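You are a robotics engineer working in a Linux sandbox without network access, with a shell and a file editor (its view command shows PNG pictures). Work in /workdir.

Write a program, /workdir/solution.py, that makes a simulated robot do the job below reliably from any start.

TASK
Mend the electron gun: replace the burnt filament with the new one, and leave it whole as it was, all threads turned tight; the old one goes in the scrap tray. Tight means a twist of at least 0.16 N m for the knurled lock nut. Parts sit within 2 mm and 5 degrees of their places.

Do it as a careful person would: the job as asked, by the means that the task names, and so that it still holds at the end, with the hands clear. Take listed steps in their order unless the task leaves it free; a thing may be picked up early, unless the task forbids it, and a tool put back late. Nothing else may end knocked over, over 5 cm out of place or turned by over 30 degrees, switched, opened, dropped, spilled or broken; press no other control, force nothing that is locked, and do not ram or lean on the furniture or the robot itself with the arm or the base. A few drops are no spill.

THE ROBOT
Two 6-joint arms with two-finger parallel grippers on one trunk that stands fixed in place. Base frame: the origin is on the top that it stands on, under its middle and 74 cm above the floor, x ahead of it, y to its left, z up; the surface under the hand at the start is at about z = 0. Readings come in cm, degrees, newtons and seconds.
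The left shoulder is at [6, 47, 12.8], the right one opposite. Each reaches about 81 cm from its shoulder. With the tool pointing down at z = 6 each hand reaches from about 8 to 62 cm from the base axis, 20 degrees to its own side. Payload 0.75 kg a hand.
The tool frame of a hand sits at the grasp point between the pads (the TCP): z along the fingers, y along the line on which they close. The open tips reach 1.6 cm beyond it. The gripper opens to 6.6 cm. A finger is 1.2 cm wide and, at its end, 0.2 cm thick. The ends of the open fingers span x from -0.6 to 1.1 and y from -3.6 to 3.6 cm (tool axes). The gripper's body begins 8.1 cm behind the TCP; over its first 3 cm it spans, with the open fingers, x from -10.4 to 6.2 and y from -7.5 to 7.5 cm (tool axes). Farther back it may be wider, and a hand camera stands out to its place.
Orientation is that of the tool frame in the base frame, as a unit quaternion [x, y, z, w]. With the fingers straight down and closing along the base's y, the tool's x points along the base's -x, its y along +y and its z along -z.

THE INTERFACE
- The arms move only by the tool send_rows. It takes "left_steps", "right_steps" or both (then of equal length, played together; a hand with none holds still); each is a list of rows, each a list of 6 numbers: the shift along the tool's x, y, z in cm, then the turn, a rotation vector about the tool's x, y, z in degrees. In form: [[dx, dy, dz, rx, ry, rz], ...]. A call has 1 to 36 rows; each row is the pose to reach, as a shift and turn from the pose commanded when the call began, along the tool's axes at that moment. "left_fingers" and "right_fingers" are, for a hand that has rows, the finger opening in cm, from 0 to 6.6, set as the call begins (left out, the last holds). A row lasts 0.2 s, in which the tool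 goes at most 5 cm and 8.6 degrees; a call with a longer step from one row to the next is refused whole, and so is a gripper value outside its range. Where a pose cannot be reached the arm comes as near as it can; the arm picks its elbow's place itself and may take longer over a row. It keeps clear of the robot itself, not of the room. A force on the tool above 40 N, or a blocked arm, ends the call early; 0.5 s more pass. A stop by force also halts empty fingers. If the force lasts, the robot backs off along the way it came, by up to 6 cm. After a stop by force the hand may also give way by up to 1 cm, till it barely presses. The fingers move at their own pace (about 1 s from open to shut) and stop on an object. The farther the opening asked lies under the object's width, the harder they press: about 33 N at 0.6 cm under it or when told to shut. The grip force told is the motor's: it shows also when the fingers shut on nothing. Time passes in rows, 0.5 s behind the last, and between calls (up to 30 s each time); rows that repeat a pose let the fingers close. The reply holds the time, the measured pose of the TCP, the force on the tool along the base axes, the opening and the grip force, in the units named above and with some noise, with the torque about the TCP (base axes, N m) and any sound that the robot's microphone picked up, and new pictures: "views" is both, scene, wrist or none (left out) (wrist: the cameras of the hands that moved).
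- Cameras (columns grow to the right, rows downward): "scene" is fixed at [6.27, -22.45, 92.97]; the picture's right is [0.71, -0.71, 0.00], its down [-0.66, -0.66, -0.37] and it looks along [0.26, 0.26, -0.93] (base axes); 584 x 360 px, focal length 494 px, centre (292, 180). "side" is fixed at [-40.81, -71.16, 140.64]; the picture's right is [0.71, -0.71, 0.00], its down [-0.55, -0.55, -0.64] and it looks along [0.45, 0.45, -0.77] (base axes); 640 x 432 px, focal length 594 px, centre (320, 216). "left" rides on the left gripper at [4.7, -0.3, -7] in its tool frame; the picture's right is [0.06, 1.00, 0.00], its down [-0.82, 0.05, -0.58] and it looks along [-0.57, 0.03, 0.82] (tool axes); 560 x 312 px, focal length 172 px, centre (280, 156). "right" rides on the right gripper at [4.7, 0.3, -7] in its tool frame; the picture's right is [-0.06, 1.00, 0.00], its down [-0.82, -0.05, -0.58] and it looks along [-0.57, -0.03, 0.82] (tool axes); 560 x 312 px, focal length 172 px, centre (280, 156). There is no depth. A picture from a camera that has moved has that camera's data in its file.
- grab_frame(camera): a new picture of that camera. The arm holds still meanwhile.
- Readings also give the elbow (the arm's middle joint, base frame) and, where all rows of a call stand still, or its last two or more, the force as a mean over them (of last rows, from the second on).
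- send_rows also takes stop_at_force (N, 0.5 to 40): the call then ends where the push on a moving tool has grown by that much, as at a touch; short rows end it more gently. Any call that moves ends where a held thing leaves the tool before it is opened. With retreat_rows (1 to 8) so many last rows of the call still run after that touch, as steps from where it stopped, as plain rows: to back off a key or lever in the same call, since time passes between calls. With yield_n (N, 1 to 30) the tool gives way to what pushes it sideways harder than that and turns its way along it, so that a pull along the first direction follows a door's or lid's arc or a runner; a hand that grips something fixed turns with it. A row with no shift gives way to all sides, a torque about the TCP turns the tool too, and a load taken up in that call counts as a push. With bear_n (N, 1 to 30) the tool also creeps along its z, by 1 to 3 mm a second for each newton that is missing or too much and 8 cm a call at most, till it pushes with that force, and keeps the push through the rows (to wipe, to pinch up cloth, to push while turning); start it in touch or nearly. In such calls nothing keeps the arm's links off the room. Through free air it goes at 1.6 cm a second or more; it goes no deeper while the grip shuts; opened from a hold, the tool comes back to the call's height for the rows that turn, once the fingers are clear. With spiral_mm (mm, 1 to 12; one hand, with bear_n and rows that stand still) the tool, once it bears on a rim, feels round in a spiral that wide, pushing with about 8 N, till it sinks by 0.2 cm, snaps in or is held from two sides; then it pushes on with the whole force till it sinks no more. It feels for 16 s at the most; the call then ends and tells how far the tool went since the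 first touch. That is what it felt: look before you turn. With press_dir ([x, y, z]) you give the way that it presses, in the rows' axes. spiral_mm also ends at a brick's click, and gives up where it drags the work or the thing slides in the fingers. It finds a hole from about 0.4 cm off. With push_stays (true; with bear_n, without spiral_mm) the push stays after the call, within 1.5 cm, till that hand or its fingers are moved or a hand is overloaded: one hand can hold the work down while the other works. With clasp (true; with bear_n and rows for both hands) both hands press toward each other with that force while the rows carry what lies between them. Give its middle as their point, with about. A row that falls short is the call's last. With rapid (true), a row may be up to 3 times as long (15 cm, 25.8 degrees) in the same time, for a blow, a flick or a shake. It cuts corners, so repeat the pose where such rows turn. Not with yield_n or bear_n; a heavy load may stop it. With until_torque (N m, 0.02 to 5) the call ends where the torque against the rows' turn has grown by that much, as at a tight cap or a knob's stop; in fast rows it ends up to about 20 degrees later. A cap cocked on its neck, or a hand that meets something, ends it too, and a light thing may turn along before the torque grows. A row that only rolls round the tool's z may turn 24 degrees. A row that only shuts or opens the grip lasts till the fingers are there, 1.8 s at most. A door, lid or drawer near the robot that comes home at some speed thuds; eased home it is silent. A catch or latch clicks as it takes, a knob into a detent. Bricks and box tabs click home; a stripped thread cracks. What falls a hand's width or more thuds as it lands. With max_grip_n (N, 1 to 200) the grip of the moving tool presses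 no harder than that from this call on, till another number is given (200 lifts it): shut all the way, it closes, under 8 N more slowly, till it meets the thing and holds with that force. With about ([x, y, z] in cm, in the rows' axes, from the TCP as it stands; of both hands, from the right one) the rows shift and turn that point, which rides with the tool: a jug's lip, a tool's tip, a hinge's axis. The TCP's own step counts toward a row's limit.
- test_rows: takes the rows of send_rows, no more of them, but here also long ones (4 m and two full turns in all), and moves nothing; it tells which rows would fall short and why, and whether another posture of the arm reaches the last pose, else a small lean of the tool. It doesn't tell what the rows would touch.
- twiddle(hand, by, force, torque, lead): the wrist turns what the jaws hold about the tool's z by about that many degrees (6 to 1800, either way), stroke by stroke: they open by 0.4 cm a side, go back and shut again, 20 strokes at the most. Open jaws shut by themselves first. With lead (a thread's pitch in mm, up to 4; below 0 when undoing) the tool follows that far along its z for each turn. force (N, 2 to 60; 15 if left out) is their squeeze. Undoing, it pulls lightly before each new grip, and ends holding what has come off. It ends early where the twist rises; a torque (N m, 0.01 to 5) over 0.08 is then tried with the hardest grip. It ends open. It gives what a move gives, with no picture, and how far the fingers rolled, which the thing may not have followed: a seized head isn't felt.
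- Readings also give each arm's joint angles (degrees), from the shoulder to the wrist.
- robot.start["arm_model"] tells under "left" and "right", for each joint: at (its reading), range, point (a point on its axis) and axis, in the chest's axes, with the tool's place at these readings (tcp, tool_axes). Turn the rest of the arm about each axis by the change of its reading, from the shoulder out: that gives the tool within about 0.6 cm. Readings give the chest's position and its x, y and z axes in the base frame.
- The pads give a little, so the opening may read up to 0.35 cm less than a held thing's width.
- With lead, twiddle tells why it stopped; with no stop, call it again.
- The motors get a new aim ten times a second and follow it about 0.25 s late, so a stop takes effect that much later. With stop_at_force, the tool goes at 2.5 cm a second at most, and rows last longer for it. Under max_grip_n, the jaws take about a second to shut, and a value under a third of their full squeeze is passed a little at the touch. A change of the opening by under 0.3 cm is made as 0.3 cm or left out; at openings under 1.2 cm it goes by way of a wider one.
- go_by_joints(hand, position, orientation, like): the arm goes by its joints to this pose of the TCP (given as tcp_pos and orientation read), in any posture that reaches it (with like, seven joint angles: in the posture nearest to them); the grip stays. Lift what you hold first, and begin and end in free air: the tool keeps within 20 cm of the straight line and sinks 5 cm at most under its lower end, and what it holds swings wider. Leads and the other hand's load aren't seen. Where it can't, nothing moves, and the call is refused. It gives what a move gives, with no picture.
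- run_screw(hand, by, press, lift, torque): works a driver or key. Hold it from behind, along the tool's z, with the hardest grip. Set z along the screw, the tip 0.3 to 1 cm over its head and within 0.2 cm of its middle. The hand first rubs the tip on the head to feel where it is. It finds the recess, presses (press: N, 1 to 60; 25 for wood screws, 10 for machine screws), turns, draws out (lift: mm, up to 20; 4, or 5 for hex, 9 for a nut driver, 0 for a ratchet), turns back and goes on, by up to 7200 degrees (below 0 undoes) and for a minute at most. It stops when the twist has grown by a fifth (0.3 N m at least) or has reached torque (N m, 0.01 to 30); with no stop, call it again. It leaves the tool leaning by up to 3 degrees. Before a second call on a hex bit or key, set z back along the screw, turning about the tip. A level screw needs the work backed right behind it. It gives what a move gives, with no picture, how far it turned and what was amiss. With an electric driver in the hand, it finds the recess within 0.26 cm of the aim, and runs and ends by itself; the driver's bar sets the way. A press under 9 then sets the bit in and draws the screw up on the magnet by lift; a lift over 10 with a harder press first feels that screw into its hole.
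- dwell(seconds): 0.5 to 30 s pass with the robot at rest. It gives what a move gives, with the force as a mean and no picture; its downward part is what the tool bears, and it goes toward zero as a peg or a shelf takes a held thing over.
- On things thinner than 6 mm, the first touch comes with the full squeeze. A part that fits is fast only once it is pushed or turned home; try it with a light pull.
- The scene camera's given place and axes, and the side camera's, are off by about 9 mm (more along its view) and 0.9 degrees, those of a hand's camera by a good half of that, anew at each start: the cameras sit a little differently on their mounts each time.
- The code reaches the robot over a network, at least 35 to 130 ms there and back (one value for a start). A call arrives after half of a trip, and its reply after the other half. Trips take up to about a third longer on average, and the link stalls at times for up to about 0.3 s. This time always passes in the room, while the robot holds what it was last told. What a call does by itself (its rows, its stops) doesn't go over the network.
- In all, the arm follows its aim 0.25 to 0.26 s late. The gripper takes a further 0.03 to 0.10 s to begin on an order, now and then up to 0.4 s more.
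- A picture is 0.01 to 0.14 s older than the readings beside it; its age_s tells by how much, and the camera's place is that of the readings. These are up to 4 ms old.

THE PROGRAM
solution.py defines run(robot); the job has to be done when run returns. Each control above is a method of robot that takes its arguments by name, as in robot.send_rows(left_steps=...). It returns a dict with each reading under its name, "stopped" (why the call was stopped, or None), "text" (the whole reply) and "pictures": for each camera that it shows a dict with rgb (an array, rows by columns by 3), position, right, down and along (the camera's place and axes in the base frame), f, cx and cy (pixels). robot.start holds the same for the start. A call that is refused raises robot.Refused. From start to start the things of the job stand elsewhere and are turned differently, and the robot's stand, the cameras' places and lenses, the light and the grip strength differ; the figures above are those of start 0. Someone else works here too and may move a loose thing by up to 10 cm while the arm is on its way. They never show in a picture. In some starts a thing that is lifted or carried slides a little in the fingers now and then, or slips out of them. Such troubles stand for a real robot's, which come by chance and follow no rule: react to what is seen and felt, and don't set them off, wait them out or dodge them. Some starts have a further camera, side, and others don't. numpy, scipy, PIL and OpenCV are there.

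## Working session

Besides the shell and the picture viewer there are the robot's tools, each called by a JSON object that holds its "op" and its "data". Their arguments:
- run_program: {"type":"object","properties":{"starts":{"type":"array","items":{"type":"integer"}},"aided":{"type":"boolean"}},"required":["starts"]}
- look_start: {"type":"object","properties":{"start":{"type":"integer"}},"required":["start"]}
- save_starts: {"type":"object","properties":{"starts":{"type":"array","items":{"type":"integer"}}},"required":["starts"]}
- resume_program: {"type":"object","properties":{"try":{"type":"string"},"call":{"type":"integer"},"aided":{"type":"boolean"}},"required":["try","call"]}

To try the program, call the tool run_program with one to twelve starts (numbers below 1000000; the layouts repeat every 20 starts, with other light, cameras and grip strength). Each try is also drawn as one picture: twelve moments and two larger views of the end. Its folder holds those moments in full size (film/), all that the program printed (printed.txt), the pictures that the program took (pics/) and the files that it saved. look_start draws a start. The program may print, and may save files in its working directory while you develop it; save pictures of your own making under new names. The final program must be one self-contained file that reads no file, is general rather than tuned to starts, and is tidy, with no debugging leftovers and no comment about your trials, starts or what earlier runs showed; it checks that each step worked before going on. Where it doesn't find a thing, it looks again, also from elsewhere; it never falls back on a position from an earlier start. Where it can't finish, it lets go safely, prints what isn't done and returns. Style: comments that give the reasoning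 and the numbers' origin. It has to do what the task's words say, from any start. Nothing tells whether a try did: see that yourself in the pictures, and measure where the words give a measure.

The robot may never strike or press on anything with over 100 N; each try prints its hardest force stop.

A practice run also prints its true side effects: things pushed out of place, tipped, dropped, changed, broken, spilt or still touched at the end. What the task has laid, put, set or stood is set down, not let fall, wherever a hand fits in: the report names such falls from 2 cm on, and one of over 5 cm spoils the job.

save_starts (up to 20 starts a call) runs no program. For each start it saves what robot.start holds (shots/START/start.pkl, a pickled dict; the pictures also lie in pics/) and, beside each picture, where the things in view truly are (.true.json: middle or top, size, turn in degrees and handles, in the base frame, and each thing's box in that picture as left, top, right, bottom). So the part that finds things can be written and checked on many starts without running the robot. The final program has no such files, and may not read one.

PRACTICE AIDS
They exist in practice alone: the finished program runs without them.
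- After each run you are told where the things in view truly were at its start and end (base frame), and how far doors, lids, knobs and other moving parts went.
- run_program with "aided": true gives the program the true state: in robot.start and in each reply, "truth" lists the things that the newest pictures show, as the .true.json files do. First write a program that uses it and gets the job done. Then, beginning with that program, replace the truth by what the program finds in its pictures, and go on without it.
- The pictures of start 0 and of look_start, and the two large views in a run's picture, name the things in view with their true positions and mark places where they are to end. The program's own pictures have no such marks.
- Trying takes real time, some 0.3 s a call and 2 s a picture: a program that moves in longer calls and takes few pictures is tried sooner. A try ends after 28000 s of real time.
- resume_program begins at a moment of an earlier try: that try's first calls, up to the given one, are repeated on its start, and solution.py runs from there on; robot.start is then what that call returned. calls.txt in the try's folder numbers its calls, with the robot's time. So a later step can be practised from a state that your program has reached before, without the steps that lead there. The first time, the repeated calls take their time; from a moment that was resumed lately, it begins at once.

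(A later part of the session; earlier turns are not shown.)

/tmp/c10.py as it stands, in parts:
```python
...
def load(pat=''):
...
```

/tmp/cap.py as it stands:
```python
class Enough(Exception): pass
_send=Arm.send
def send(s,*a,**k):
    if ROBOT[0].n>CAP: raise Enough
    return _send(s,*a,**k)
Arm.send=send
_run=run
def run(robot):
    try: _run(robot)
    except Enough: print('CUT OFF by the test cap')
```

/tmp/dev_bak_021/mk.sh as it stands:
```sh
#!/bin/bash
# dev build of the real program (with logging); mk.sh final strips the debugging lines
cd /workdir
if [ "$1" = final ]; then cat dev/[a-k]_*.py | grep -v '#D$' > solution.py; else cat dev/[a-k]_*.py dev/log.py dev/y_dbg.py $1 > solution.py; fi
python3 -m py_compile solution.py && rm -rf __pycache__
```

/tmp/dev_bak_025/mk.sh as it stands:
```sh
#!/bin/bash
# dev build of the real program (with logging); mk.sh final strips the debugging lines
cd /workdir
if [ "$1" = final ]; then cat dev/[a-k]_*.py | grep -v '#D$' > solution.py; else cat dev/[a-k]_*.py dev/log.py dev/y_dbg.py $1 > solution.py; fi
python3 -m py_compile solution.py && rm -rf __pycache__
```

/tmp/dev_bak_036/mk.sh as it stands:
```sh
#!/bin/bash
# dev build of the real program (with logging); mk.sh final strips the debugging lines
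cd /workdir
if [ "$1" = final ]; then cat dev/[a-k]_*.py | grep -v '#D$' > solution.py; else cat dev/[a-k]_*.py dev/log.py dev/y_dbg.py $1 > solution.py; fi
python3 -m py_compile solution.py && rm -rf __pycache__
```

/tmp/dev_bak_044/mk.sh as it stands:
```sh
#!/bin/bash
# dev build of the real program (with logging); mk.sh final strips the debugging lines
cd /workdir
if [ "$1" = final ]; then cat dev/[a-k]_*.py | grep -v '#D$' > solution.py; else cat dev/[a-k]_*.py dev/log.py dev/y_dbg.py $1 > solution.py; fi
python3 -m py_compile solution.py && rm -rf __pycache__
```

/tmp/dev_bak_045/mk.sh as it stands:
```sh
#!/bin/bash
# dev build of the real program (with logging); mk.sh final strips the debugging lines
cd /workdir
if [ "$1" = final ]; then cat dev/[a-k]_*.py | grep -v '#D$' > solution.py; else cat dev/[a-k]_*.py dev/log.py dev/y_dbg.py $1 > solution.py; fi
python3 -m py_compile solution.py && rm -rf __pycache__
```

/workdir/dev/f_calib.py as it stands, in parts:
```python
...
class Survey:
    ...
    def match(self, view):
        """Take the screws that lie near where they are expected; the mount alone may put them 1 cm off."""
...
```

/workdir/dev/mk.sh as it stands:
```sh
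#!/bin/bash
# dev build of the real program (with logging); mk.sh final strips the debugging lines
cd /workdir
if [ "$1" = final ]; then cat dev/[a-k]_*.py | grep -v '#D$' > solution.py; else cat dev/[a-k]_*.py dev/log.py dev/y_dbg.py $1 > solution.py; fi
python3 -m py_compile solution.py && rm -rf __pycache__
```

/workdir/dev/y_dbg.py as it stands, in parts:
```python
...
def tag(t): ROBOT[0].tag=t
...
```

{"op": "run_program", "data": {"starts": [112,113,114,115,116,117,118,119,125,128,130,136], "aided": false}}

```text
start 112: the program ran to its end; ended at 1515 s after 774 calls; force stops 0; side effects: none; picture: runs/047_start112/film.png
truly, at the start (base frame, cm): new filament middle [25.0, -5.5, 2.5], turned 142.0 degrees; dust cap middle [23.0, -0.5, 9.3], turned -90.0 degrees; knurled lock nut middle [23.0, -0.5, 7.3], turned -90.0 degrees; scrap top [35.2, 15.7, 0.4], turned -88.0 degrees; scrap tray middle [35.2, 15.7, 1.3], turned -88.0 degrees; filament holder middle [24.2, 13.2, 0.8], turned -99.0 degrees; leaflet middle [52.1, 1.1, 13.3], turned -91.0 degrees
truly, at the end (base frame, cm): new filament middle [23.0, -0.5, 7.9], turned 90.0 degrees; dust cap middle [23.0, -0.5, 9.3], turned -92.0 degrees; knurled lock nut middle [23.0, -0.5, 7.3], turned -167.0 degrees; burnt filament middle [34.9, 15.2, 1.9], turned -147.0 degrees; scrap top [35.2, 15.7, 0.4], turned -88.0 degrees; filament holder middle [24.2, 13.2, 0.8], turned -99.0 degrees; scrap tray middle [35.2, 15.7, 1.3], turned -88.0 degrees; curing box door middle [45.7, 73.9, 25.2], turned to 0.0 degrees (shut 0.0, open 110.0); curing box middle [35.1, 77.0, 24.5], turned 90.0 degrees
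truly, parts that move: curing box door turns from 0 (shut) to 110 (open) degrees: 0 at the start, 0 to 0 on the way, 0 at the end
The gun is mended.

start 113: the program ran to its end; ended at 1358 s after 760 calls; force stops 0; side effects: none; picture: runs/047_start113/film.png
truly, at the start (base frame, cm): new filament middle [34.5, -3.0, 1.5], turned 112.0 degrees; dust cap middle [23.0, -0.5, 9.3], turned -90.0 degrees; knurled lock nut middle [23.0, -0.5, 7.3], turned -90.0 degrees; scrap top [36.5, 7.1, 0.4], turned -91.0 degrees; filament holder middle [25.4, 15.2, 0.8], turned -69.0 degrees; scrap tray middle [36.5, 7.1, 1.3], turned -91.0 degrees; leaflet middle [53.9, -3.6, 13.3], turned -93.0 degrees
truly, at the end (base frame, cm): new filament middle [23.0, -0.5, 7.9], turned 90.0 degrees; dust cap middle [23.0, -0.5, 9.3], turned -91.0 degrees; knurled lock nut middle [23.0, -0.5, 7.3], turned -119.0 degrees; burnt filament middle [36.4, 6.8, 1.9], turned -49.0 degrees; scrap top [36.6, 7.0, 0.4], turned -91.0 degrees; filament holder middle [25.4, 15.2, 0.8], turned -69.0 degrees; scrap tray middle [36.6, 7.0, 1.3], turned -91.0 degrees; curing box door middle [45.7, 73.9, 25.2], turned to 0.0 degrees (shut 0.0, open 110.0); curing box middle [35.1, 77.0, 24.5], turned 90.0 degrees
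truly, parts that move: curing box door turns from 0 (shut) to 110 (open) degrees: 0 at the start, 0 to 0 on the way, 0 at the end
The gun is mended.

start 114: the program ran to its end; ended at 1329 s after 686 calls; force stops 0; side effects: none; picture: runs/047_start114/film.png
truly, at the start (base frame, cm): new filament middle [21.6, -8.3, 1.3], turned -7.0 degrees; dust cap middle [23.0, -0.5, 9.3], turned -90.0 degrees; knurled lock nut middle [23.0, -0.5, 7.3], turned -90.0 degrees; scrap top [33.9, 20.6, 0.4], turned -92.0 degrees; scrap tray middle [33.9, 20.6, 1.3], turned -92.0 degrees; leaflet middle [55.7, -1.6, 13.3], turned -88.0 degrees; filament holder middle [18.6, 13.4, 0.8], turned -130.0 degrees
truly, at the end (base frame, cm): new filament middle [23.0, -0.5, 7.9], turned 90.0 degrees; dust cap middle [23.0, -0.5, 9.3], turned -90.0 degrees; knurled lock nut middle [23.0, -0.5, 7.3], turned -110.0 degrees; burnt filament middle [33.8, 20.3, 1.9], turned -89.0 degrees; scrap top [33.9, 20.6, 0.4], turned -92.0 degrees; scrap tray middle [33.9, 20.6, 1.3], turned -92.0 degrees; filament holder middle [18.6, 13.4, 0.8], turned -130.0 degrees; curing box door middle [45.7, 73.9, 25.2], turned to 0.0 degrees (shut 0.0, open 110.0); curing box middle [35.1, 77.0, 24.5], turned 90.0 degrees
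truly, parts that move: curing box door turns from 0 (shut) to 110 (open) degrees: 0 at the start, 0 to 0 on the way, 0 at the end
The gun is mended.

start 115: the program ran to its end; ended at 1245 s after 673 calls; force stops 0; side effects: none; picture: runs/047_start115/film.png
truly, at the start (base frame, cm): new filament middle [16.0, 13.2, 1.5], turned -139.0 degrees; dust cap middle [23.0, -0.5, 9.3], turned -90.0 degrees; knurled lock nut middle [23.0, -0.5, 7.3], turned -90.0 degrees; scrap top [34.8, 15.2, 0.4], turned -96.0 degrees; scrap tray middle [34.8, 15.2, 1.3], turned -96.0 degrees; filament holder middle [25.2, 12.6, 0.8], turned -95.0 degrees; leaflet middle [53.7, 10.4, 13.3], turned -94.0 degrees
truly, at the end (base frame, cm): new filament middle [23.0, -0.5, 7.9], turned -90.0 degrees; centring collar middle [23.0, -0.5, 8.0], turned -89.0 degrees; copper spacer middle [23.0, -0.5, 8.7], turned -89.0 degrees; dust cap middle [23.0, -0.6, 9.3], turned -90.0 degrees; knurled lock nut middle [23.0, -0.5, 7.3], turned -107.0 degrees; burnt filament middle [34.6, 15.1, 1.9], turned -89.0 degrees; scrap top [34.8, 15.2, 0.4], turned -96.0 degrees; filament holder middle [25.2, 12.6, 0.8], turned -95.0 degrees; scrap tray middle [34.8, 15.2, 1.3], turned -96.0 degrees; curing box door middle [45.7, 73.9, 25.2], turned to 0.0 degrees (shut 0.0, open 110.0); curing box middle [35.1, 77.0, 24.5], turned 90.0 degrees
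truly, parts that move: curing box door turns from 0 (shut) to 110 (open) degrees: 0 at the start, 0 to 0 on the way, 0 at the end
Hitch: the part left the right hand.
The gun is mended.

start 116: the program ran to its end; ended at 1271 s after 666 calls; force stops 0; side effects: none; picture: runs/047_start116/film.png
truly, at the start (base frame, cm): new filament middle [36.1, 9.7, 1.5], turned -144.0 degrees; dust cap middle [23.0, 4.5, 9.3], turned -90.0 degrees; knurled lock nut middle [23.0, 4.5, 7.3], turned -90.0 degrees; scrap top [37.7, 23.7, 0.4], turned -86.0 degrees; leaflet middle [54.1, -2.7, 13.3], turned -90.0 degrees; scrap tray middle [37.7, 23.7, 1.3], turned -86.0 degrees; filament holder middle [23.5, 24.4, 0.8], turned -121.0 degrees; curing box door middle [45.7, 78.9, 25.2], turned to 0.0 degrees (shut 0.0, open 110.0)
truly, at the end (base frame, cm): new filament middle [23.0, 4.5, 7.9], turned -90.0 degrees; centring collar middle [23.0, 4.5, 8.0], turned -86.0 degrees; copper spacer middle [23.0, 4.5, 8.7], turned -86.0 degrees; dust cap middle [23.0, 4.5, 9.3], turned -90.0 degrees; knurled lock nut middle [23.0, 4.5, 7.3], turned -108.0 degrees; burnt filament middle [38.5, 23.6, 1.9], turned -91.0 degrees; scrap top [37.7, 23.7, 0.4], turned -86.0 degrees; filament holder middle [23.5, 24.4, 0.8], turned -121.0 degrees; scrap tray middle [37.7, 23.7, 1.3], turned -86.0 degrees
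truly, parts that move: curing box door turns from 0 (shut) to 110 (open) degrees: 0 at the start, 0 to 0 on the way, 0 at the end
The gun is mended.

start 117: the program ran to its end; ended at 1338 s after 705 calls; force stops 0; side effects: none; picture: runs/047_start117/film.png
truly, at the start (base frame, cm): new filament middle [10.1, 3.6, 1.5], turned -163.0 degrees; dust cap middle [23.0, -0.5, 9.3], turned -90.0 degrees; knurled lock nut middle [23.0, -0.5, 7.3], turned -90.0 degrees; scrap top [34.4, 6.2, 0.4], turned -74.0 degrees; scrap tray middle [34.4, 6.2, 1.3], turned -74.0 degrees; leaflet middle [54.3, 9.4, 13.3], turned -84.0 degrees; filament holder middle [19.3, 17.8, 0.8], turned -83.0 degrees
truly, at the end (base frame, cm): new filament middle [23.0, -0.5, 7.9], turned 90.0 degrees; centring collar middle [23.0, -0.5, 8.0], turned -88.0 degrees; copper spacer middle [23.0, -0.5, 8.7], turned -88.0 degrees; dust cap middle [23.0, -0.5, 9.3], turned -91.0 degrees; knurled lock nut middle [23.0, -0.5, 7.3], turned -113.0 degrees; burnt filament middle [34.9, 6.0, 1.9], turned -90.0 degrees; scrap top [34.4, 6.2, 0.4], turned -74.0 degrees; filament holder middle [19.3, 17.8, 0.8], turned -83.0 degrees; scrap tray middle [34.4, 6.2, 1.3], turned -74.0 degrees; curing box door middle [45.7, 73.9, 25.2], turned to 0.0 degrees (shut 0.0, open 110.0); curing box middle [35.1, 77.0, 24.5], turned 90.0 degrees
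truly, parts that move: curing box door turns from 0 (shut) to 110 (open) degrees: 0 at the start, 0 to 0 on the way, 0 at the end
The gun is mended.

start 118: the program ran to its end; ended at 1318 s after 693 calls; force stops 0; side effects: none; picture: runs/047_start118/film.png
truly, at the start (base frame, cm): new filament middle [19.6, 4.4, 2.5], turned 124.0 degrees; dust cap middle [18.0, -0.5, 9.3], turned -90.0 degrees; knurled lock nut middle [18.0, -0.5, 7.3], turned -90.0 degrees; scrap top [20.2, 20.1, 0.4], turned -92.0 degrees; leaflet middle [48.5, -7.5, 13.3], turned -87.0 degrees; filament holder middle [30.9, 3.1, 0.8], turned -97.0 degrees; scrap tray middle [20.2, 20.1, 1.3], turned -92.0 degrees; leaflet middle [72.6, 9.5, 13.3], turned 90.0 degrees
truly, at the end (base frame, cm): new filament middle [18.0, -0.5, 7.9], turned -90.0 degrees; centring collar middle [18.0, -0.5, 8.0], turned -88.0 degrees; copper spacer middle [18.0, -0.5, 8.7], turned -88.0 degrees; dust cap middle [18.0, -0.4, 9.2], turned -91.0 degrees; knurled lock nut middle [18.0, -0.5, 7.3], turned -148.0 degrees; burnt filament middle [20.7, 19.8, 1.9], turned -90.0 degrees; scrap top [20.2, 20.1, 0.4], turned -92.0 degrees; scrap tray middle [20.2, 20.1, 1.3], turned -92.0 degrees; curing box door middle [40.7, 73.9, 25.2], turned to 0.0 degrees (shut 0.0, open 110.0); curing box middle [30.1, 77.0, 24.5], turned 90.0 degrees; leaflet middle [48.5, -7.5, 13.3], turned -87.0 degrees; filament holder middle [30.9, 3.1, 0.8], turned -97.0 degrees
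truly, parts that move: curing box door turns from 0 (shut) to 110 (open) degrees: 0 at the start, 0 to 0 on the way, 0 at the end
The gun is mended.

start 119: the program ran to its end; ended at 1300 s after 674 calls; force stops 0; side effects: none; picture: runs/047_start119/film.png
truly, at the start (base frame, cm): new filament middle [22.1, 5.1, 2.5], turned -36.0 degrees; dust cap middle [18.0, -0.5, 9.3], turned -90.0 degrees; knurled lock nut middle [18.0, -0.5, 7.3], turned -90.0 degrees; scrap top [32.8, 19.6, 0.4], turned -84.0 degrees; leaflet middle [47.9, -12.3, 13.3], turned -81.0 degrees; scrap tray middle [32.8, 19.6, 1.3], turned -84.0 degrees; filament holder middle [17.7, 13.3, 0.8], turned -80.0 degrees; leaflet middle [72.6, 9.5, 13.3], turned 90.0 degrees
truly, at the end (base frame, cm): new filament middle [18.0, -0.5, 7.9], turned -90.0 degrees; centring collar middle [18.0, -0.5, 8.0], turned -88.0 degrees; copper spacer middle [18.0, -0.5, 8.7], turned -88.0 degrees; dust cap middle [18.0, -0.5, 9.2], turned -91.0 degrees; knurled lock nut middle [18.0, -0.5, 7.3], turned -137.0 degrees; burnt filament middle [33.4, 19.3, 1.9], turned -90.0 degrees; scrap top [32.8, 19.6, 0.4], turned -84.0 degrees; scrap tray middle [32.8, 19.6, 1.3], turned -84.0 degrees; filament holder middle [17.7, 13.3, 0.8], turned -80.0 degrees; leaflet middle [47.9, -12.3, 13.3], turned -81.0 degrees
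The gun is mended.

start 125: the program ran to its end; ended at 1335 s after 672 calls; force stops 0; side effects: none; picture: runs/047_start125/film.png
truly, at the start (base frame, cm): new filament middle [17.3, -5.2, 1.5], turned -43.0 degrees; dust cap middle [23.0, 4.5, 9.3], turned -90.0 degrees; knurled lock nut middle [23.0, 4.5, 7.3], turned -90.0 degrees; scrap top [12.8, 21.0, 0.4], turned -95.0 degrees; leaflet middle [45.4, 12.3, 13.3], turned -72.0 degrees; filament holder middle [24.5, 21.1, 0.8], turned -102.0 degrees; scrap tray middle [12.8, 21.0, 1.3], turned -95.0 degrees; curing box door middle [45.7, 78.9, 25.2], turned to 0.0 degrees (shut 0.0, open 110.0)
truly, at the end (base frame, cm): new filament middle [23.0, 4.5, 7.9], turned -90.0 degrees; centring collar middle [23.0, 4.5, 8.0], turned -89.0 degrees; copper spacer middle [23.0, 4.5, 8.7], turned -89.0 degrees; grid cap middle [22.9, 4.5, 8.5], turned -88.0 degrees; dust cap middle [23.0, 4.5, 9.3], turned -89.0 degrees; knurled lock nut middle [23.0, 4.5, 7.3], turned -110.0 degrees; burnt filament middle [13.2, 21.0, 1.9], turned -90.0 degrees; scrap top [12.8, 21.0, 0.4], turned -95.0 degrees; filament holder middle [24.5, 21.1, 0.8], turned -102.0 degrees; scrap tray middle [12.8, 21.0, 1.3], turned -95.0 degrees; leaflet middle [45.4, 12.3, 13.3], turned -72.0 degrees
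truly, parts that move: curing box door turns from 0 (shut) to 110 (open) degrees: 0 at the start, 0 to 0 on the way, 0 at the end
The gun is mended.

start 128: the program ran to its end; ended at 1297 s after 695 calls; force stops 0; side effects: none; picture: runs/047_start128/film.png
truly, at the start (base frame, cm): new filament middle [25.3, -5.2, 1.5], turned -163.0 degrees; dust cap middle [23.0, 4.5, 9.3], turned -90.0 degrees; knurled lock nut middle [23.0, 4.5, 7.3], turned -90.0 degrees; scrap top [33.5, 21.1, 0.4], turned 88.0 degrees; leaflet middle [52.4, 2.5, 13.3], turned -91.0 degrees; scrap tray middle [33.5, 21.1, 1.3], turned 88.0 degrees; filament holder middle [15.2, 13.4, 0.8], turned -105.0 degrees
truly, at the end (base frame, cm): new filament middle [23.0, 4.5, 7.9], turned -90.0 degrees; dust cap middle [23.0, 4.5, 9.3], turned -91.0 degrees; knurled lock nut middle [23.0, 4.5, 7.3], turned -116.0 degrees; burnt filament middle [34.2, 20.9, 1.9], turned -90.0 degrees; scrap top [33.5, 21.1, 0.4], turned 88.0 degrees; scrap tray middle [33.5, 21.1, 1.3], turned 88.0 degrees; filament holder middle [15.2, 13.4, 0.8], turned -105.0 degrees
The gun is mended.

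start 130: the program ran to its end; ended at 1238 s after 672 calls; force stops 0; side effects: none; picture: runs/047_start130/film.png
truly, at the start (base frame, cm): new filament middle [20.3, -0.1, 2.5], turned 96.0 degrees; dust cap middle [23.0, 4.5, 9.3], turned -90.0 degrees; knurled lock nut middle [23.0, 4.5, 7.3], turned -90.0 degrees; scrap top [32.2, 20.9, 0.4], turned -125.0 degrees; scrap tray middle [32.2, 20.9, 1.3], turned -125.0 degrees; filament holder middle [19.3, 22.8, 0.8], turned -88.0 degrees; leaflet middle [55.1, 10.7, 13.3], turned -86.0 degrees
truly, at the end (base frame, cm): new filament middle [23.0, 4.5, 7.9], turned 90.0 degrees; dust cap middle [23.0, 4.5, 9.3], turned -90.0 degrees; knurled lock nut middle [23.0, 4.5, 7.3], turned -117.0 degrees; burnt filament middle [32.9, 21.2, 1.9], turned -89.0 degrees; scrap top [32.3, 20.8, 0.4], turned -125.0 degrees; filament holder middle [19.3, 22.8, 0.8], turned -88.0 degrees; scrap tray middle [32.3, 20.8, 1.3], turned -125.0 degrees
The gun is mended.

start 136: the program ran to its end; ended at 1321 s after 688 calls; force stops 0; side effects: none; picture: runs/047_start136/film.png
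truly, at the start (base frame, cm): new filament middle [36.1, 9.7, 1.5], turned -144.0 degrees; dust cap middle [23.0, 4.5, 9.3], turned -90.0 degrees; knurled lock nut middle [23.0, 4.5, 7.3], turned -90.0 degrees; scrap top [37.6, 23.7, 0.4], turned -86.0 degrees; scrap tray middle [37.6, 23.7, 1.3], turned -86.0 degrees; filament holder middle [23.5, 24.4, 0.8], turned -121.0 degrees
truly, at the end (base frame, cm): new filament middle [23.0, 4.5, 7.9], turned -90.0 degrees; centring collar middle [23.0, 4.5, 8.0], turned -89.0 degrees; copper spacer middle [23.0, 4.5, 8.7], turned -89.0 degrees; dust cap middle [23.0, 4.5, 9.3], turned -90.0 degrees; knurled lock nut middle [23.0, 4.5, 7.3], turned -121.0 degrees; burnt filament middle [38.4, 23.8, 1.9], turned -89.0 degrees; scrap top [37.6, 23.8, 0.4], turned -86.0 degrees; filament holder middle [23.5, 24.4, 0.8], turned -121.0 degrees; scrap tray middle [37.6, 23.8, 1.3], turned -86.0 degrees
Hitch: the part left the right hand.
The gun is mended.
```

```bash
cd /workdir; cp -r dev /tmp/dev_bak_047; cat > /tmp/chk.py <<'EOF'
import sys,re,pickle,glob,collections; import numpy as np
for d in sorted(glob.glob('/workdir/runs/'+sys.argv[1])):
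    f=open(d+'/log.pkl','rb'); n=0; peak=(0,0,''); tq=0; snd=collections.Counter(); 
    while True:
        try: name,kw,rep,tag=pickle.load(f)
        except EOFError: break
        for s in('left','right'):
            if s+'_force' in rep:
                peak=max(peak,(round(float(np.linalg.norm(rep[s+'_force']))),n,tag)); 
                if s=='right' and tag.startswith('shut lock'): tq=max(tq,rep[s+'_ft_torque'][2])
        for k,v in rep.items():
            if 'sound' in k or 'heard' in k: snd[str(v)[:30]+'@%d'%n]+=1
        n+=1
    t=[l.split() for l in open(d+'/notes.txt') if re.match(r'\d+: (not )?tight',l)]
    low=collections.Counter(l.split()[2] for l in open(d+'/notes.txt') if ' lowered ' in l)
    print(d[-8:],'peak',peak,'tq',tq,list(snd),len(t),t[-1][1],t[-1][-1],{k:v for k,v in low.items() if v>1})
EOF
timeout 500 python3 /tmp/chk.py '04[57]_*'
```

```text
start100 peak (17, 151, 'shut lock nut') tq 0.6 [] 2 tight 209/0.46 {}
start101 peak (18, 326, 'examine new filament') tq 0.54 [] 2 tight 181/0.42 {'new': 2}
start102 peak (16, 182, 'shut lock nut') tq 0.72 [] 2 tight 189/0.56 {'dust': 3}
start103 peak (19, 361, 'sight new filament') tq 0.61 [] 2 tight 199/0.45 {'dust': 3}
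start104 peak (18, 124, 'down dust cap') tq 0.67 [] 2 tight 186/0.55 {}
start105 peak (20, 474, 'sight grid cap') tq 0.66 [] 2 tight 176/0.54 {'new': 2, 'dust': 2}
start106 peak (19, 180, 'shut lock nut') tq 0.53 [] 2 tight 208/0.40 {'dust': 3}
start107 peak (22, 166, 'shut lock nut') tq 0.56 [] 2 tight 193/0.45 {'dust': 2}
start108 peak (20, 983, 'gun dust cap') tq 0.57 [] 2 tight 212/0.42 {'new': 4, 'collar': 3, 'lock': 6, 'dust': 3}
start109 peak (19, 162, 'shut lock nut') tq 0.73 [] 2 tight 183/0.60 {}
start110 peak (21, 732, 'gun dust cap') tq 0.72 [] 2 tight 183/0.58 {'dust': 2}
start111 peak (19, 123, 'down dust cap') tq 0.61 [] 2 tight 185/0.48 {'dust': 2}
start112 peak (19, 213, 'down lock nut') tq 0.63 [] 2 tight 241/0.47 {'new': 3, 'lock': 2}
start113 peak (21, 323, 'examine new filament') tq 0.57 [] 2 tight 190/0.43 {'lock': 2}
start114 peak (20, 126, 'down dust cap') tq 0.66 [] 2 tight 178/0.52 {}
start115 peak (20, 156, 'shut lock nut') tq 0.79 [] 2 tight 180/0.65 {}
start116 peak (21, 487, 'sight lock nut') tq 0.66 [] 2 tight 182/0.52 {}
start117 peak (19, 124, 'down dust cap') tq 0.6 [] 2 tight 185/0.45 {}
start118 peak (17, 173, 'shut lock nut') tq 0.67 [] 2 tight 196/0.53 {}
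start119 peak (18, 180, 'shut lock nut') tq 0.67 [] 2 tight 184/0.52 {}
start125 peak (21, 386, 'sight collar with its spacer') tq 0.49 [] 2 tight 179/0.39 {}
start128 peak (23, 169, 'shut lock nut') tq 0.58 [] 2 tight 186/0.43 {'lock': 2}
start130 peak (22, 160, 'shut lock nut') tq 0.89 [] 2 tight 187/0.76 {}
start136 peak (23, 143, 'shut lock nut') tq 0.69 [] 2 tight 194/0.55 {'new': 2}
```

```bash
cd /workdir/runs; for d in 047_start113 047_start130 045_start104 045_start110 045_start106; do echo "== $d"; sed -n '/== put the burnt/,/== fit the new/p' $d/notes.txt | grep -E "tray|set|hold" | cut -c1-210; done
```

```text
== 047_start113
276: == put the burnt filament in the scrap tray
299: tray [35.71 7.66] [35.95 7.72]
301: hold [0.07 -0.01 1.60] [-0.57 0.05 85.74] -0.10 0.76
312: set burnt filament 0.00 True [-0.19 -0.26 -0.00] 0.73/0.01/1.1 0.60/0.03/2.2 0.45/0.03/2.1 0.25/-0.02/0.4 0.20/0.08/1.9 -0.01/0.02/1.1 -0.01/0.17/5.2 -0.00/0.33/5.4 -0.00/0.47/4.2
317: tray [35.95 7.72] [35.97 7.64]
== 047_start130
273: == put the burnt filament in the scrap tray
296: tray [31.53 20.36] [32.49 21.59]
298: hold [-0.11 -0.01 1.84] [-0.66 -0.11 86.23] -0.07 0.81
309: set burnt filament 0.00 True [-0.07 -0.31 0.11] 0.84/0.02/1.6 0.66/0.00/2.0 0.52/0.01/1.3 0.51/0.15/3.5 0.22/0.01/1.1 0.12/0.06/1.7 0.11/0.20/4.9 0.11/0.35/6.8 0.11/0.49/10.2
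314: tray [32.49 21.59] [31.87 20.71]
== 045_start104
307: == put the burnt filament in the scrap tray
330: tray [36.86 17.89] [37.23 16.85]
332: hold [-0.09 0.01 1.60] [-1.06 -0.49 87.44] -0.22 0.89
345: set burnt filament 0.00 True [-0.44 -0.38 0.05] 1.05/0.05/1.0 0.99/0.13/2.6 0.60/-0.11/0.7 0.59/0.03/1.4 0.54/0.13/1.9 0.39/0.13/2.9 0.05/-0.05/1.1 0.06/0.10/2.1 0.06/0.25/6.0 0.04/0.39/8.2 0.05/0.54/9.5
350: tray [37.23 16.85] [37.10 16.75]
== 045_start110
279: == put the burnt filament in the scrap tray
302: tray [32.13 20.55] [32.55 20.46]
304: hold [-0.13 -0.01 1.63] [-0.62 -0.35 85.62] -0.35 0.83
315: set burnt filament 0.00 True [-0.03 -0.19 0.10] 0.90/0.11/3.3 0.64/-0.00/1.3 0.49/0.00/1.3 0.48/0.14/2.2 0.24/0.04/2.3 0.11/0.06/4.3 0.11/0.22/5.8 0.11/0.36/8.6 0.10/0.51/10.8
320: tray [32.55 20.46] [31.99 20.80]
== 045_start106
273: == put the burnt filament in the scrap tray
297: tray [32.02 15.46] [32.13 16.04]
299: hold [-0.07 0.01 1.61] [-0.78 -0.54 87.35] -0.11 0.83
311: set burnt filament 0.00 True [-0.06 -0.35 0.11] 0.89/0.01/0.4 0.76/0.03/1.2 0.75/0.17/2.1 0.53/0.10/1.1 0.18/-0.10/0.6 0.18/0.05/2.4 0.11/0.13/2.8 0.12/0.29/4.7 0.11/0.43/7.1 0.11/0.58/9.8
316: tray [32.13 16.04] [32.13 16.03]
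```

```bash
cd /workdir; rm -f runs/047*/snap.pkl runs/045*/snap.pkl; (echo 'SEED=8;MAXD=2;PD=0.13;PITCHES=[0];CAP=1700'; cat /tmp/e12.py /tmp/cap.py) > /tmp/b.py; dev/mk.sh /tmp/b.py
```

```text
(no output)
```

{"op": "run_program", "data": {"starts": [100,101,104,105,107,110,112,115,118,119], "aided": true}}

```text
start 100: the program ran to its end; ended at 1639 s after 879 calls; force stops 0; side effects: none; picture: runs/048_start100/film.png
truly, at the start (base frame, cm): new filament middle [31.5, -6.7, 1.5], turned -143.0 degrees; dust cap middle [23.0, -0.5, 9.3], turned -90.0 degrees; knurled lock nut middle [23.0, -0.5, 7.3], turned -90.0 degrees; scrap top [36.1, 7.0, 0.4], turned -90.0 degrees; filament holder middle [24.0, 13.5, 0.8], turned -91.0 degrees; scrap tray middle [36.1, 7.0, 1.3], turned -90.0 degrees; leaflet middle [55.2, -6.0, 13.3], turned -88.0 degrees
truly, at the end (base frame, cm): new filament middle [23.0, -0.5, 7.9], turned -88.0 degrees; centring collar middle [23.0, -0.4, 8.0], turned -80.0 degrees; copper spacer middle [23.0, -0.4, 8.7], turned -80.0 degrees; grid cap middle [22.9, -0.5, 8.5], turned -170.0 degrees; dust cap middle [23.0, -0.5, 9.2], turned -96.0 degrees; knurled lock nut middle [23.0, -0.5, 7.3], turned -163.0 degrees; burnt filament middle [36.5, 7.0, 1.9], turned -90.0 degrees; scrap top [36.1, 7.0, 0.4], turned -90.0 degrees; filament holder middle [24.0, 13.5, 0.8], turned -91.0 degrees; scrap tray middle [36.1, 7.0, 1.3], turned -90.0 degrees; curing box door middle [45.7, 73.9, 25.2], turned to 0.0 degrees (shut 0.0, open 110.0); curing box middle [35.1, 77.0, 24.5], turned 90.0 degrees
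truly, parts that move: curing box door turns from 0 (shut) to 110 (open) degrees: 0 at the start, 0 to 0 on the way, 0 at the end
Hitch: test drop.
Hitch: the part left the right hand.
The gun is mended.

start 101: the program ran to its end; ended at 1379 s after 724 calls; force stops 0; side effects: none; picture: runs/048_start101/film.png
truly, at the start (base frame, cm): new filament middle [32.3, -2.4, 1.5], turned -5.0 degrees; dust cap middle [23.0, -0.5, 9.3], turned -90.0 degrees; knurled lock nut middle [23.0, -0.5, 7.3], turned -90.0 degrees; scrap top [36.0, 22.6, 0.4], turned -84.0 degrees; filament holder middle [23.1, 17.3, 0.8], turned -82.0 degrees; scrap tray middle [36.0, 22.6, 1.3], turned -84.0 degrees; leaflet middle [53.5, -10.6, 13.3], turned -84.0 degrees
truly, at the end (base frame, cm): new filament middle [23.0, -0.5, 7.9], turned 90.0 degrees; dust cap middle [23.0, -0.5, 9.3], turned -90.0 degrees; knurled lock nut middle [23.0, -0.5, 7.3], turned 99.0 degrees; burnt filament middle [36.3, 22.1, 1.9], turned -89.0 degrees; scrap top [36.0, 22.6, 0.4], turned -84.0 degrees; filament holder middle [23.1, 17.3, 0.8], turned -82.0 degrees; scrap tray middle [36.0, 22.6, 1.3], turned -84.0 degrees; curing box door middle [45.7, 73.9, 25.2], turned to 0.0 degrees (shut 0.0, open 110.0); curing box middle [35.1, 77.0, 24.5], turned 90.0 degrees; leaflet middle [53.5, -10.6, 13.3], turned -84.0 degrees
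truly, parts that move: curing box door turns from 0 (shut) to 110 (open) degrees: 0 at the start, 0 to 0 on the way, 0 at the end
Hitch: test drop.
The gun is mended.

start 104: the program ran to its end; ended at 1593 s after 798 calls; force stops 0; side effects: none; picture: runs/048_start104/film.png
truly, at the start (base frame, cm): new filament middle [26.8, 3.9, 1.5], turned 146.0 degrees; dust cap middle [18.0, -0.5, 9.3], turned -90.0 degrees; knurled lock nut middle [18.0, -0.5, 7.3], turned -90.0 degrees; scrap top [36.4, 17.1, 0.4], turned -108.0 degrees; leaflet middle [46.3, -14.1, 13.3], turned -82.0 degrees; scrap tray middle [36.4, 17.1, 1.3], turned -108.0 degrees; filament holder middle [21.2, 16.7, 0.8], turned -91.0 degrees; leaflet middle [72.6, 9.5, 13.3], turned 90.0 degrees
truly, at the end (base frame, cm): new filament middle [18.0, -0.5, 7.9], turned -91.0 degrees; centring collar middle [18.0, -0.5, 8.0], turned -90.0 degrees; copper spacer middle [18.0, -0.5, 8.7], turned -90.0 degrees; dust cap middle [18.0, -0.5, 9.3], turned -91.0 degrees; knurled lock nut middle [18.0, -0.5, 7.3], turned 177.0 degrees; burnt filament middle [36.3, 16.6, 1.9], turned -89.0 degrees; scrap top [36.4, 17.1, 0.4], turned -108.0 degrees; filament holder middle [21.2, 16.7, 0.8], turned -91.0 degrees; scrap tray middle [36.4, 17.1, 1.3], turned -108.0 degrees; leaflet middle [46.3, -14.1, 13.3], turned -82.0 degrees
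Hitch: test drop.
The gun is mended.

start 105: the program ran to its end; ended at 1558 s after 832 calls; force stops 0; side effects: none; picture: runs/048_start105/film.png
truly, at the start (base frame, cm): new filament middle [17.3, -5.2, 1.5], turned -43.0 degrees; dust cap middle [23.0, 4.5, 9.3], turned -90.0 degrees; knurled lock nut middle [23.0, 4.5, 7.3], turned -90.0 degrees; scrap top [12.8, 21.0, 0.4], turned -95.0 degrees; leaflet middle [45.4, 12.3, 13.3], turned -72.0 degrees; filament holder middle [24.5, 21.1, 0.8], turned -102.0 degrees; scrap tray middle [12.8, 21.0, 1.3], turned -95.0 degrees
truly, at the end (base frame, cm): new filament middle [23.0, 4.5, 7.9], turned -90.0 degrees; centring collar middle [23.0, 4.5, 8.0], turned -85.0 degrees; copper spacer middle [23.0, 4.5, 8.7], turned -85.0 degrees; grid cap middle [23.0, 4.6, 8.5], turned -79.0 degrees; dust cap middle [23.0, 4.5, 9.3], turned -78.0 degrees; knurled lock nut middle [23.0, 4.5, 7.3], turned -106.0 degrees; burnt filament middle [14.1, 21.0, 1.7], turned -90.0 degrees; scrap top [12.8, 21.0, 0.4], turned -95.0 degrees; filament holder middle [24.5, 21.1, 0.8], turned -102.0 degrees; scrap tray middle [12.8, 21.0, 1.3], turned -95.0 degrees; leaflet middle [45.4, 12.3, 13.3], turned -72.0 degrees
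Hitch: test drop.
Hitch: the part left the right hand.
Hitch: test drop.
The gun is mended.

start 107: the program ran to its end; ended at 1779 s after 896 calls; force stops 0; side effects: none; picture: runs/048_start107/film.png
truly, at the start (base frame, cm): new filament middle [20.4, 8.1, 1.5], turned -45.0 degrees; dust cap middle [23.0, -0.5, 9.3], turned -90.0 degrees; knurled lock nut middle [23.0, -0.5, 7.3], turned -90.0 degrees; scrap top [36.0, 12.2, 0.4], turned -84.0 degrees; scrap tray middle [36.0, 12.2, 1.3], turned -84.0 degrees; filament holder middle [23.3, 16.6, 0.8], turned -122.0 degrees; leaflet middle [54.2, 4.1, 13.3], turned -87.0 degrees
truly, at the end (base frame, cm): new filament middle [23.0, -0.5, 7.9], turned -90.0 degrees; centring collar middle [23.0, -0.5, 8.0], turned -82.0 degrees; copper spacer middle [23.0, -0.5, 8.7], turned -76.0 degrees; dust cap middle [23.0, -0.5, 9.3], turned -92.0 degrees; knurled lock nut middle [23.0, -0.5, 7.3], turned 125.0 degrees; burnt filament middle [35.7, 11.8, 1.9], turned -138.0 degrees; scrap top [36.0, 12.2, 0.4], turned -84.0 degrees; filament holder middle [23.3, 16.6, 0.8], turned -122.0 degrees; scrap tray middle [36.0, 12.2, 1.3], turned -84.0 degrees; curing box door middle [45.7, 73.9, 25.2], turned to 0.0 degrees (shut 0.0, open 110.0); curing box middle [35.1, 77.0, 24.5], turned 90.0 degrees
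truly, parts that move: curing box door turns from 0 (shut) to 110 (open) degrees: 0 at the start, 0 to 0 on the way, 0 at the end
Hitch: test drop.
Hitch: test drop.
The gun is mended.

start 110: the program ran to its end; ended at 1376 s after 691 calls; force stops 0; side effects: none; picture: runs/048_start110/film.png
truly, at the start (base frame, cm): new filament middle [20.3, -0.1, 2.5], turned 96.0 degrees; dust cap middle [23.0, 4.5, 9.3], turned -90.0 degrees; knurled lock nut middle [23.0, 4.5, 7.3], turned -90.0 degrees; scrap top [32.2, 20.9, 0.4], turned -125.0 degrees; scrap tray middle [32.2, 20.9, 1.3], turned -125.0 degrees; filament holder middle [19.3, 22.8, 0.8], turned -88.0 degrees; leaflet middle [55.1, 10.7, 13.3], turned -86.0 degrees
truly, at the end (base frame, cm): new filament middle [23.0, 4.5, 7.9], turned 91.0 degrees; dust cap middle [23.0, 4.5, 9.2], turned -92.0 degrees; knurled lock nut middle [23.0, 4.5, 7.3], turned -139.0 degrees; burnt filament middle [33.3, 20.4, 1.7], turned -90.0 degrees; scrap top [32.2, 20.9, 0.4], turned -125.0 degrees; filament holder middle [19.3, 22.8, 0.8], turned -88.0 degrees; scrap tray middle [32.2, 20.9, 1.3], turned -125.0 degrees
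The gun is mended.

start 112: the program ran to its end; ended at 2126 s after 1091 calls; force stops 0; side effects: none; picture: runs/048_start112/film.png
truly, at the start (base frame, cm): new filament middle [25.0, -5.5, 2.5], turned 142.0 degrees; dust cap middle [23.0, -0.5, 9.3], turned -90.0 degrees; knurled lock nut middle [23.0, -0.5, 7.3], turned -90.0 degrees; scrap top [35.2, 15.7, 0.4], turned -88.0 degrees; scrap tray middle [35.2, 15.7, 1.3], turned -88.0 degrees; filament holder middle [24.2, 13.2, 0.8], turned -99.0 degrees; leaflet middle [52.1, 1.1, 13.3], turned -91.0 degrees
truly, at the end (base frame, cm): new filament middle [23.0, -0.5, 7.9], turned -89.0 degrees; centring collar middle [23.0, -0.5, 8.0], turned 2.0 degrees; dust cap middle [23.0, -0.5, 9.3], turned -89.0 degrees; knurled lock nut middle [23.0, -0.5, 7.3], turned -140.0 degrees; burnt filament middle [35.8, 16.2, 1.7], turned -39.0 degrees; scrap top [35.2, 15.7, 0.4], turned -88.0 degrees; filament holder middle [24.2, 13.2, 0.8], turned -99.0 degrees; scrap tray middle [35.2, 15.7, 1.3], turned -88.0 degrees; curing box door middle [45.7, 73.9, 25.2], turned to 0.0 degrees (shut 0.0, open 110.0); curing box middle [35.1, 77.0, 24.5], turned 90.0 degrees
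truly, parts that move: curing box door turns from 0 (shut) to 110 (open) degrees: 0 at the start, 0 to 0 on the way, 0 at the end
Hitch: test drop.
Hitch: the collar with its spacer was not found.
Hitch: something is in the way of the right hand.
Hitch: test drop.
The gun is mended.

start 115: the program ran to its end; ended at 1571 s after 841 calls; force stops 0; side effects: none; picture: runs/048_start115/film.png
truly, at the start (base frame, cm): new filament middle [16.0, 13.2, 1.5], turned -139.0 degrees; dust cap middle [23.0, -0.5, 9.3], turned -90.0 degrees; knurled lock nut middle [23.0, -0.5, 7.3], turned -90.0 degrees; scrap top [34.8, 15.2, 0.4], turned -96.0 degrees; scrap tray middle [34.8, 15.2, 1.3], turned -96.0 degrees; filament holder middle [25.2, 12.6, 0.8], turned -95.0 degrees; leaflet middle [53.7, 10.4, 13.3], turned -94.0 degrees
truly, at the end (base frame, cm): new filament middle [23.0, -0.5, 7.9], turned -90.0 degrees; centring collar middle [22.9, -0.5, 8.0], turned -91.0 degrees; copper spacer middle [22.9, -0.5, 8.7], turned -91.0 degrees; dust cap middle [22.9, -0.5, 9.3], turned -92.0 degrees; knurled lock nut middle [23.0, -0.5, 7.3], turned -159.0 degrees; burnt filament middle [35.0, 15.0, 1.9], turned -89.0 degrees; scrap top [34.8, 15.2, 0.4], turned -96.0 degrees; filament holder middle [25.2, 12.6, 0.8], turned -95.0 degrees; scrap tray middle [34.8, 15.2, 1.3], turned -96.0 degrees; curing box door middle [45.7, 73.9, 25.2], turned to 0.0 degrees (shut 0.0, open 110.0); curing box middle [35.1, 77.0, 24.5], turned 90.0 degrees
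truly, parts that move: curing box door turns from 0 (shut) to 110 (open) degrees: 0 at the start, 0 to 0 on the way, 0 at the end
Hitch: test drop.
Hitch: the part left the right hand.
Hitch: test drop.
The gun is mended.

start 118: the program ran to its end; ended at 1546 s after 796 calls; force stops 0; side effects: none; picture: runs/048_start118/film.png
truly, at the start (base frame, cm): new filament middle [19.6, 4.4, 2.5], turned 124.0 degrees; dust cap middle [18.0, -0.5, 9.3], turned -90.0 degrees; knurled lock nut middle [18.0, -0.5, 7.3], turned -90.0 degrees; scrap top [20.2, 20.1, 0.4], turned -92.0 degrees; leaflet middle [48.5, -7.5, 13.3], turned -87.0 degrees; filament holder middle [30.9, 3.1, 0.8], turned -97.0 degrees; scrap tray middle [20.2, 20.1, 1.3], turned -92.0 degrees; leaflet middle [72.6, 9.5, 13.3], turned 90.0 degrees
truly, at the end (base frame, cm): new filament middle [18.0, -0.5, 7.9], turned -91.0 degrees; centring collar middle [18.0, -0.5, 8.0], turned -90.0 degrees; copper spacer middle [18.0, -0.5, 8.7], turned -90.0 degrees; dust cap middle [18.0, -0.5, 9.3], turned 165.0 degrees; knurled lock nut middle [18.0, -0.5, 7.3], turned -149.0 degrees; burnt filament middle [20.0, 20.0, 1.9], turned -89.0 degrees; scrap top [20.2, 20.1, 0.4], turned -92.0 degrees; scrap tray middle [20.2, 20.1, 1.3], turned -92.0 degrees; curing box door middle [40.7, 73.9, 25.2], turned to 0.0 degrees (shut 0.0, open 110.0); leaflet middle [48.5, -7.5, 13.3], turned -87.0 degrees; curing box middle [30.1, 77.0, 24.5], turned 90.0 degrees; filament holder middle [30.9, 3.4, 0.8], turned -98.0 degrees
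truly, parts that move: curing box door turns from 0 (shut) to 110 (open) degrees: 0 at the start, 0 to 0 on the way, 0 at the end
Hitch: test drop.
The gun is mended.

start 119: the program ran to its end; ended at 1040 s after 559 calls; force stops 0; side effects: none; picture: runs/048_start119/film.png
truly, at the start (base frame, cm): new filament middle [22.1, 5.1, 2.5], turned -36.0 degrees; dust cap middle [18.0, -0.5, 9.3], turned -90.0 degrees; knurled lock nut middle [18.0, -0.5, 7.3], turned -90.0 degrees; scrap top [32.8, 19.6, 0.4], turned -84.0 degrees; leaflet middle [47.9, -12.3, 13.3], turned -81.0 degrees; scrap tray middle [32.8, 19.6, 1.3], turned -84.0 degrees; filament holder middle [17.7, 13.3, 0.8], turned -80.0 degrees; leaflet middle [72.6, 9.5, 13.3], turned 90.0 degrees
truly, at the end (base frame, cm): new filament middle [18.0, -0.5, 7.9], turned -90.0 degrees; centring collar middle [18.0, -0.6, 8.0], turned -93.0 degrees; copper spacer middle [18.0, -0.6, 8.7], turned -93.0 degrees; grid cap middle [29.4, -0.3, 1.2], turned 24.0 degrees; dust cap middle [12.3, -23.9, 1.1], turned -90.0 degrees; knurled lock nut middle [20.9, -23.6, 0.9], turned -119.0 degrees; burnt filament middle [32.4, 19.2, 1.7], turned -89.0 degrees; scrap top [32.8, 19.5, 0.4], turned -84.0 degrees; scrap tray middle [32.8, 19.5, 1.3], turned -84.0 degrees; filament holder middle [17.7, 13.3, 0.8], turned -80.0 degrees; leaflet middle [47.9, -12.3, 13.3], turned -81.0 degrees
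Hitch: test drop.
Hitch: the grid cap is no longer where it was.
Hitch: the grid cap is no longer where it was.
Hitch: the grid cap is no longer where it was.
Hitch: the grid cap is no longer where it was.
Hitch: the grid cap is no longer where it was.
Hitch: the grid cap is no longer where it was.
Hitch: the grid cap is no longer where it was.
Hitch: the grid cap is no longer where it was.
Hitch: the grid cap is no longer where it was.
Stopped, as the grid cap is no longer where it was. Not done: fit the grid cap; fit the lock nut; fit the dust cap.
```

```bash
cd /workdir; dev/mk.sh; cd runs; sed -n '/DROP/,$p' 048_start119/notes.txt | cut -c1-170 | head -14; echo; sed -n '/DROP/,$p' 048_start112/notes.txt | grep -E "DROP|HITCH|examined|pre |on gun|gripped| T " | cut -c1-190 | head -24
```

```text
447: DROP grid cap [2.01 -0.00 13.30] 0
447:   T filament [18.0, -0.5, 7.9] y-90.0 t0; collar [18.0, -0.6, 8.0] y-93.0 t0; spacer [18.0, -0.6, 8.7] y-93.0 t0; cap [29.4, -0.3, 1.2] y24.0 t180; cap [12.3, -23.9,
447: HITCH test drop
453: on gun? grid cap [-0.17 0.00 0.97] 0.00 -0.04 0.45 True [(0, 0.45), (0, 0.45), (1, 0.46)]
453:   tumbled None
453:   T filament [18.0, -0.5, 7.9] y-90.0 t0; collar [18.0, -0.6, 8.0] y-93.0 t0; spacer [18.0, -0.6, 8.7] y-93.0 t0;
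457: on gun? grid cap [-0.17 0.04 0.59] 0.00 -0.01 0.46 True [(0, 0.46), (0, 0.46), (3, 0.48)]
457:   tumbled None
459: pre grid cap [-0.64 -0.25 -0.00] -0.01 0.34 yaw -0 False
459: HITCH the grid cap is no longer where it was
465: on gun? grid cap [-0.21 0.03 0.53] 0.00 0.02 0.43 True [(0, 0.43), (0, 0.41), (2, 0.47)]
465:   tumbled None
465:   T filament [18.0, -0.5, 7.9] y-90.0 t0; collar [18.0, -0.6, 8.0] y-93.0 t0; spacer [18.0, -0.6, 8.7] y-93.0 t0;
469: on gun? grid cap [-0.16 0.06 0.44] 0.00 -0.02 0.44 True [(0, 0.44), (0, 0.44), (2, 0.48)]

266: DROP collar with its spacer [1.37 -6.13 12.81] 0
266:   T filament [35.1, 4.0, 1.0] y-99.0 t132; collar [22.7, -8.5, 0.9] y24.0 t174; spacer [21.9, -11.3, 0.3] y10.0 t180; cap [17.5, -13.5, 1.2] y-86.0 t0; cap [17.1, -24.1, 1.1] y-89.0 t0;
266: HITCH test drop
272: on gun? collar with its spacer [-0.07 -0.06 -0.35] 0.00 0.03 0.31 False [(0, 0.31), (0, 0.28), (4, 0.39)]
279: examined collar with its spacer [23.69 -6.58] [(0, 0.29, -35), (0, 0.52, 38), 1] None
302: examined collar with its spacer [21.47 -10.50] [(1, 0.76, 121), 0] None
308: examined collar with its spacer [22.12 -8.42] [(0, 0.62, 72), (0, 0.31, -26), 2] None
308: HITCH the collar with its spacer was not found
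314: on gun? centring collar [-0.20 -0.02 0.94] 0.00 -0.03 0.22 False [(0, 0.22), (0, 0.18), (4, 0.22)]
325: examined centring collar [22.12 -8.92] [(0, 0.5, 43), 3] p [22.03 -8.48  1.53] t176 y-0 s0.88 e169
328: pre centring collar [-0.01 0.01 0.01] -0.14 0.90 yaw 110 True
329: HITCH something is in the way of the right hand
338: examined centring collar [22.03 -8.51] [(0, 0.49, 39), 3] p [22.02 -8.48  1.49] t173 y0 s0.92 e172
341: pre centring collar [-0.01 0.06 0.00] 0.43 0.68 yaw 80 False
345: gripped centring collar miss [-0.02 0.01 0.08] w 3.31 in hand [0.01 -0.04 0.52] [-133.76 -111.94 5.75] 0.48 0.60
376: examined centring collar [28.28 -16.31] [(0, 0.57, 70), 3] p [ 28.18 -16.23   1.32] t176 y-0 s0.87 e163
379: pre centring collar [-0.03 0.01 0.02] -0.15 0.94 yaw -40 True
385: gripped centring collar miss [-0.02 -0.02 -0.11] w 3.21 in hand [0.46 -0.01 0.45] [-150.59 55.85 -52.45] 0.18 0.97
418: examined centring collar [28.06 -16.46] [(0, 0.25, -63), (0, 0.3, -43), 3] p [ 29.05 -16.4    1.54] t89 y-134 s0.84 e167
420: pre centring collar [-0.03 0.02 0.00] -134.39 0.78 yaw 140 False
426: gripped centring collar miss [0.06 0.05 0.03] w 3.21 in hand [0.62 -0.01 1.03] [-71.03 66.01 -66.49] -0.69 0.51
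459: examined centring collar [28.09 -16.30] [(0, 0.85, 190), 3] p [ 28.18 -16.63  -0.15] t0 y-0 s0.85 e189
461: pre centring collar [-0.11 0.01 -0.01] -0.08 0.74 yaw -0 False
467: gripped centring collar miss [-0.12 0.00 0.05] w 3.31 in hand [-0.14 -0.01 1.89] [-0.11 0.16 -0.30] -0.31 0.72
```

```bash
cd /workdir/runs; python3 - <<'EOF'
import glob,re,collections
D=collections.defaultdict(list)
for d in sorted(glob.glob('04[24578]_*')):
    for l in open(d+'/notes.txt'):
        m=re.match(r'(\d+): on gun\? (.*?) \[(.*?)\] (\S+) (\S+) (\S+) (\S+)',l)
        if m: D[m[2]].append((float(m[6]),m[7][0],d[1:3]+'_'+d[9:]+'@'+m[1],m[3].split()[2]))
for k,v in D.items():
    v.sort(); v=[x for x in v if x[1]=='T' and x[0]>0.33]; print(k,len(v),' '.join('%.2f:%s:%s'%(a,c,z) for a,b,c,z in v if a<0.68 and not c.startswith('48_119')))
EOF
```

```text
dust cap 147 0.57:44_45@90:0.02
lock nut 106 0.62:45_105@699:0.05 0.64:45_105@129:-0.06 0.64:48_105@709:0.10 0.65:45_101@607:0.18 0.66:47_125@127:-0.03 0.66:48_101@656:0.13 0.67:44_50@132:-0.01 0.67:47_125@601:-0.02
grid cap 125 0.35:44_59@268:0.31 0.62:42_30@265:0.05 0.65:48_105@504:-0.09 0.66:45_105@510:-0.12
collar with its spacer 121 0.35:42_36@672:0.17 0.35:42_36@713:-0.11 0.35:42_36@751:-0.00 0.37:42_36@580:-0.18 0.37:42_36@643:-0.04 0.37:42_36@718:-0.10 0.38:42_36@502:0.17 0.38:42_36@541:0.10 0.38:42_36@575:-0.11 0.38:42_36@647:0.16 0.38:42_36@677:0.12 0.38:42_36@755:0.12 0.40:42_36@493:0.13 0.41:42_36@424:-0.03 0.41:42_36@790:0.14 0.42:42_36@604:0.22 0.42:42_36@608:-0.34 0.55:42_36@795:-0.37 0.63:44_45@329:-0.00 0.63:47_115@251:-0.07 0.65:45_105@455:-0.08 0.66:48_115@380:-0.08 0.67:44_45@644:-0.07 0.67:45_105@251:-0.01
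burnt filament 51 
new filament 58 0.39:42_30@1285:-0.14 0.40:42_30@1008:-0.15 0.41:48_104@427:0.05 0.44:42_30@514:-0.13 0.47:42_30@1568:-0.13 0.48:42_30@775:-0.13 0.51:45_104@399:-0.00 0.56:47_113@369:0.01 0.58:42_26@374:0.01 0.62:44_44@569:-0.02 0.65:42_13@367:0.01 0.65:47_117@372:0.01 0.66:45_108@431:0.02 0.66:47_128@370:0.01 0.67:44_44@413:-0.01 0.67:48_115@510:0.02
copper spacer 2 
centring collar 2 
```

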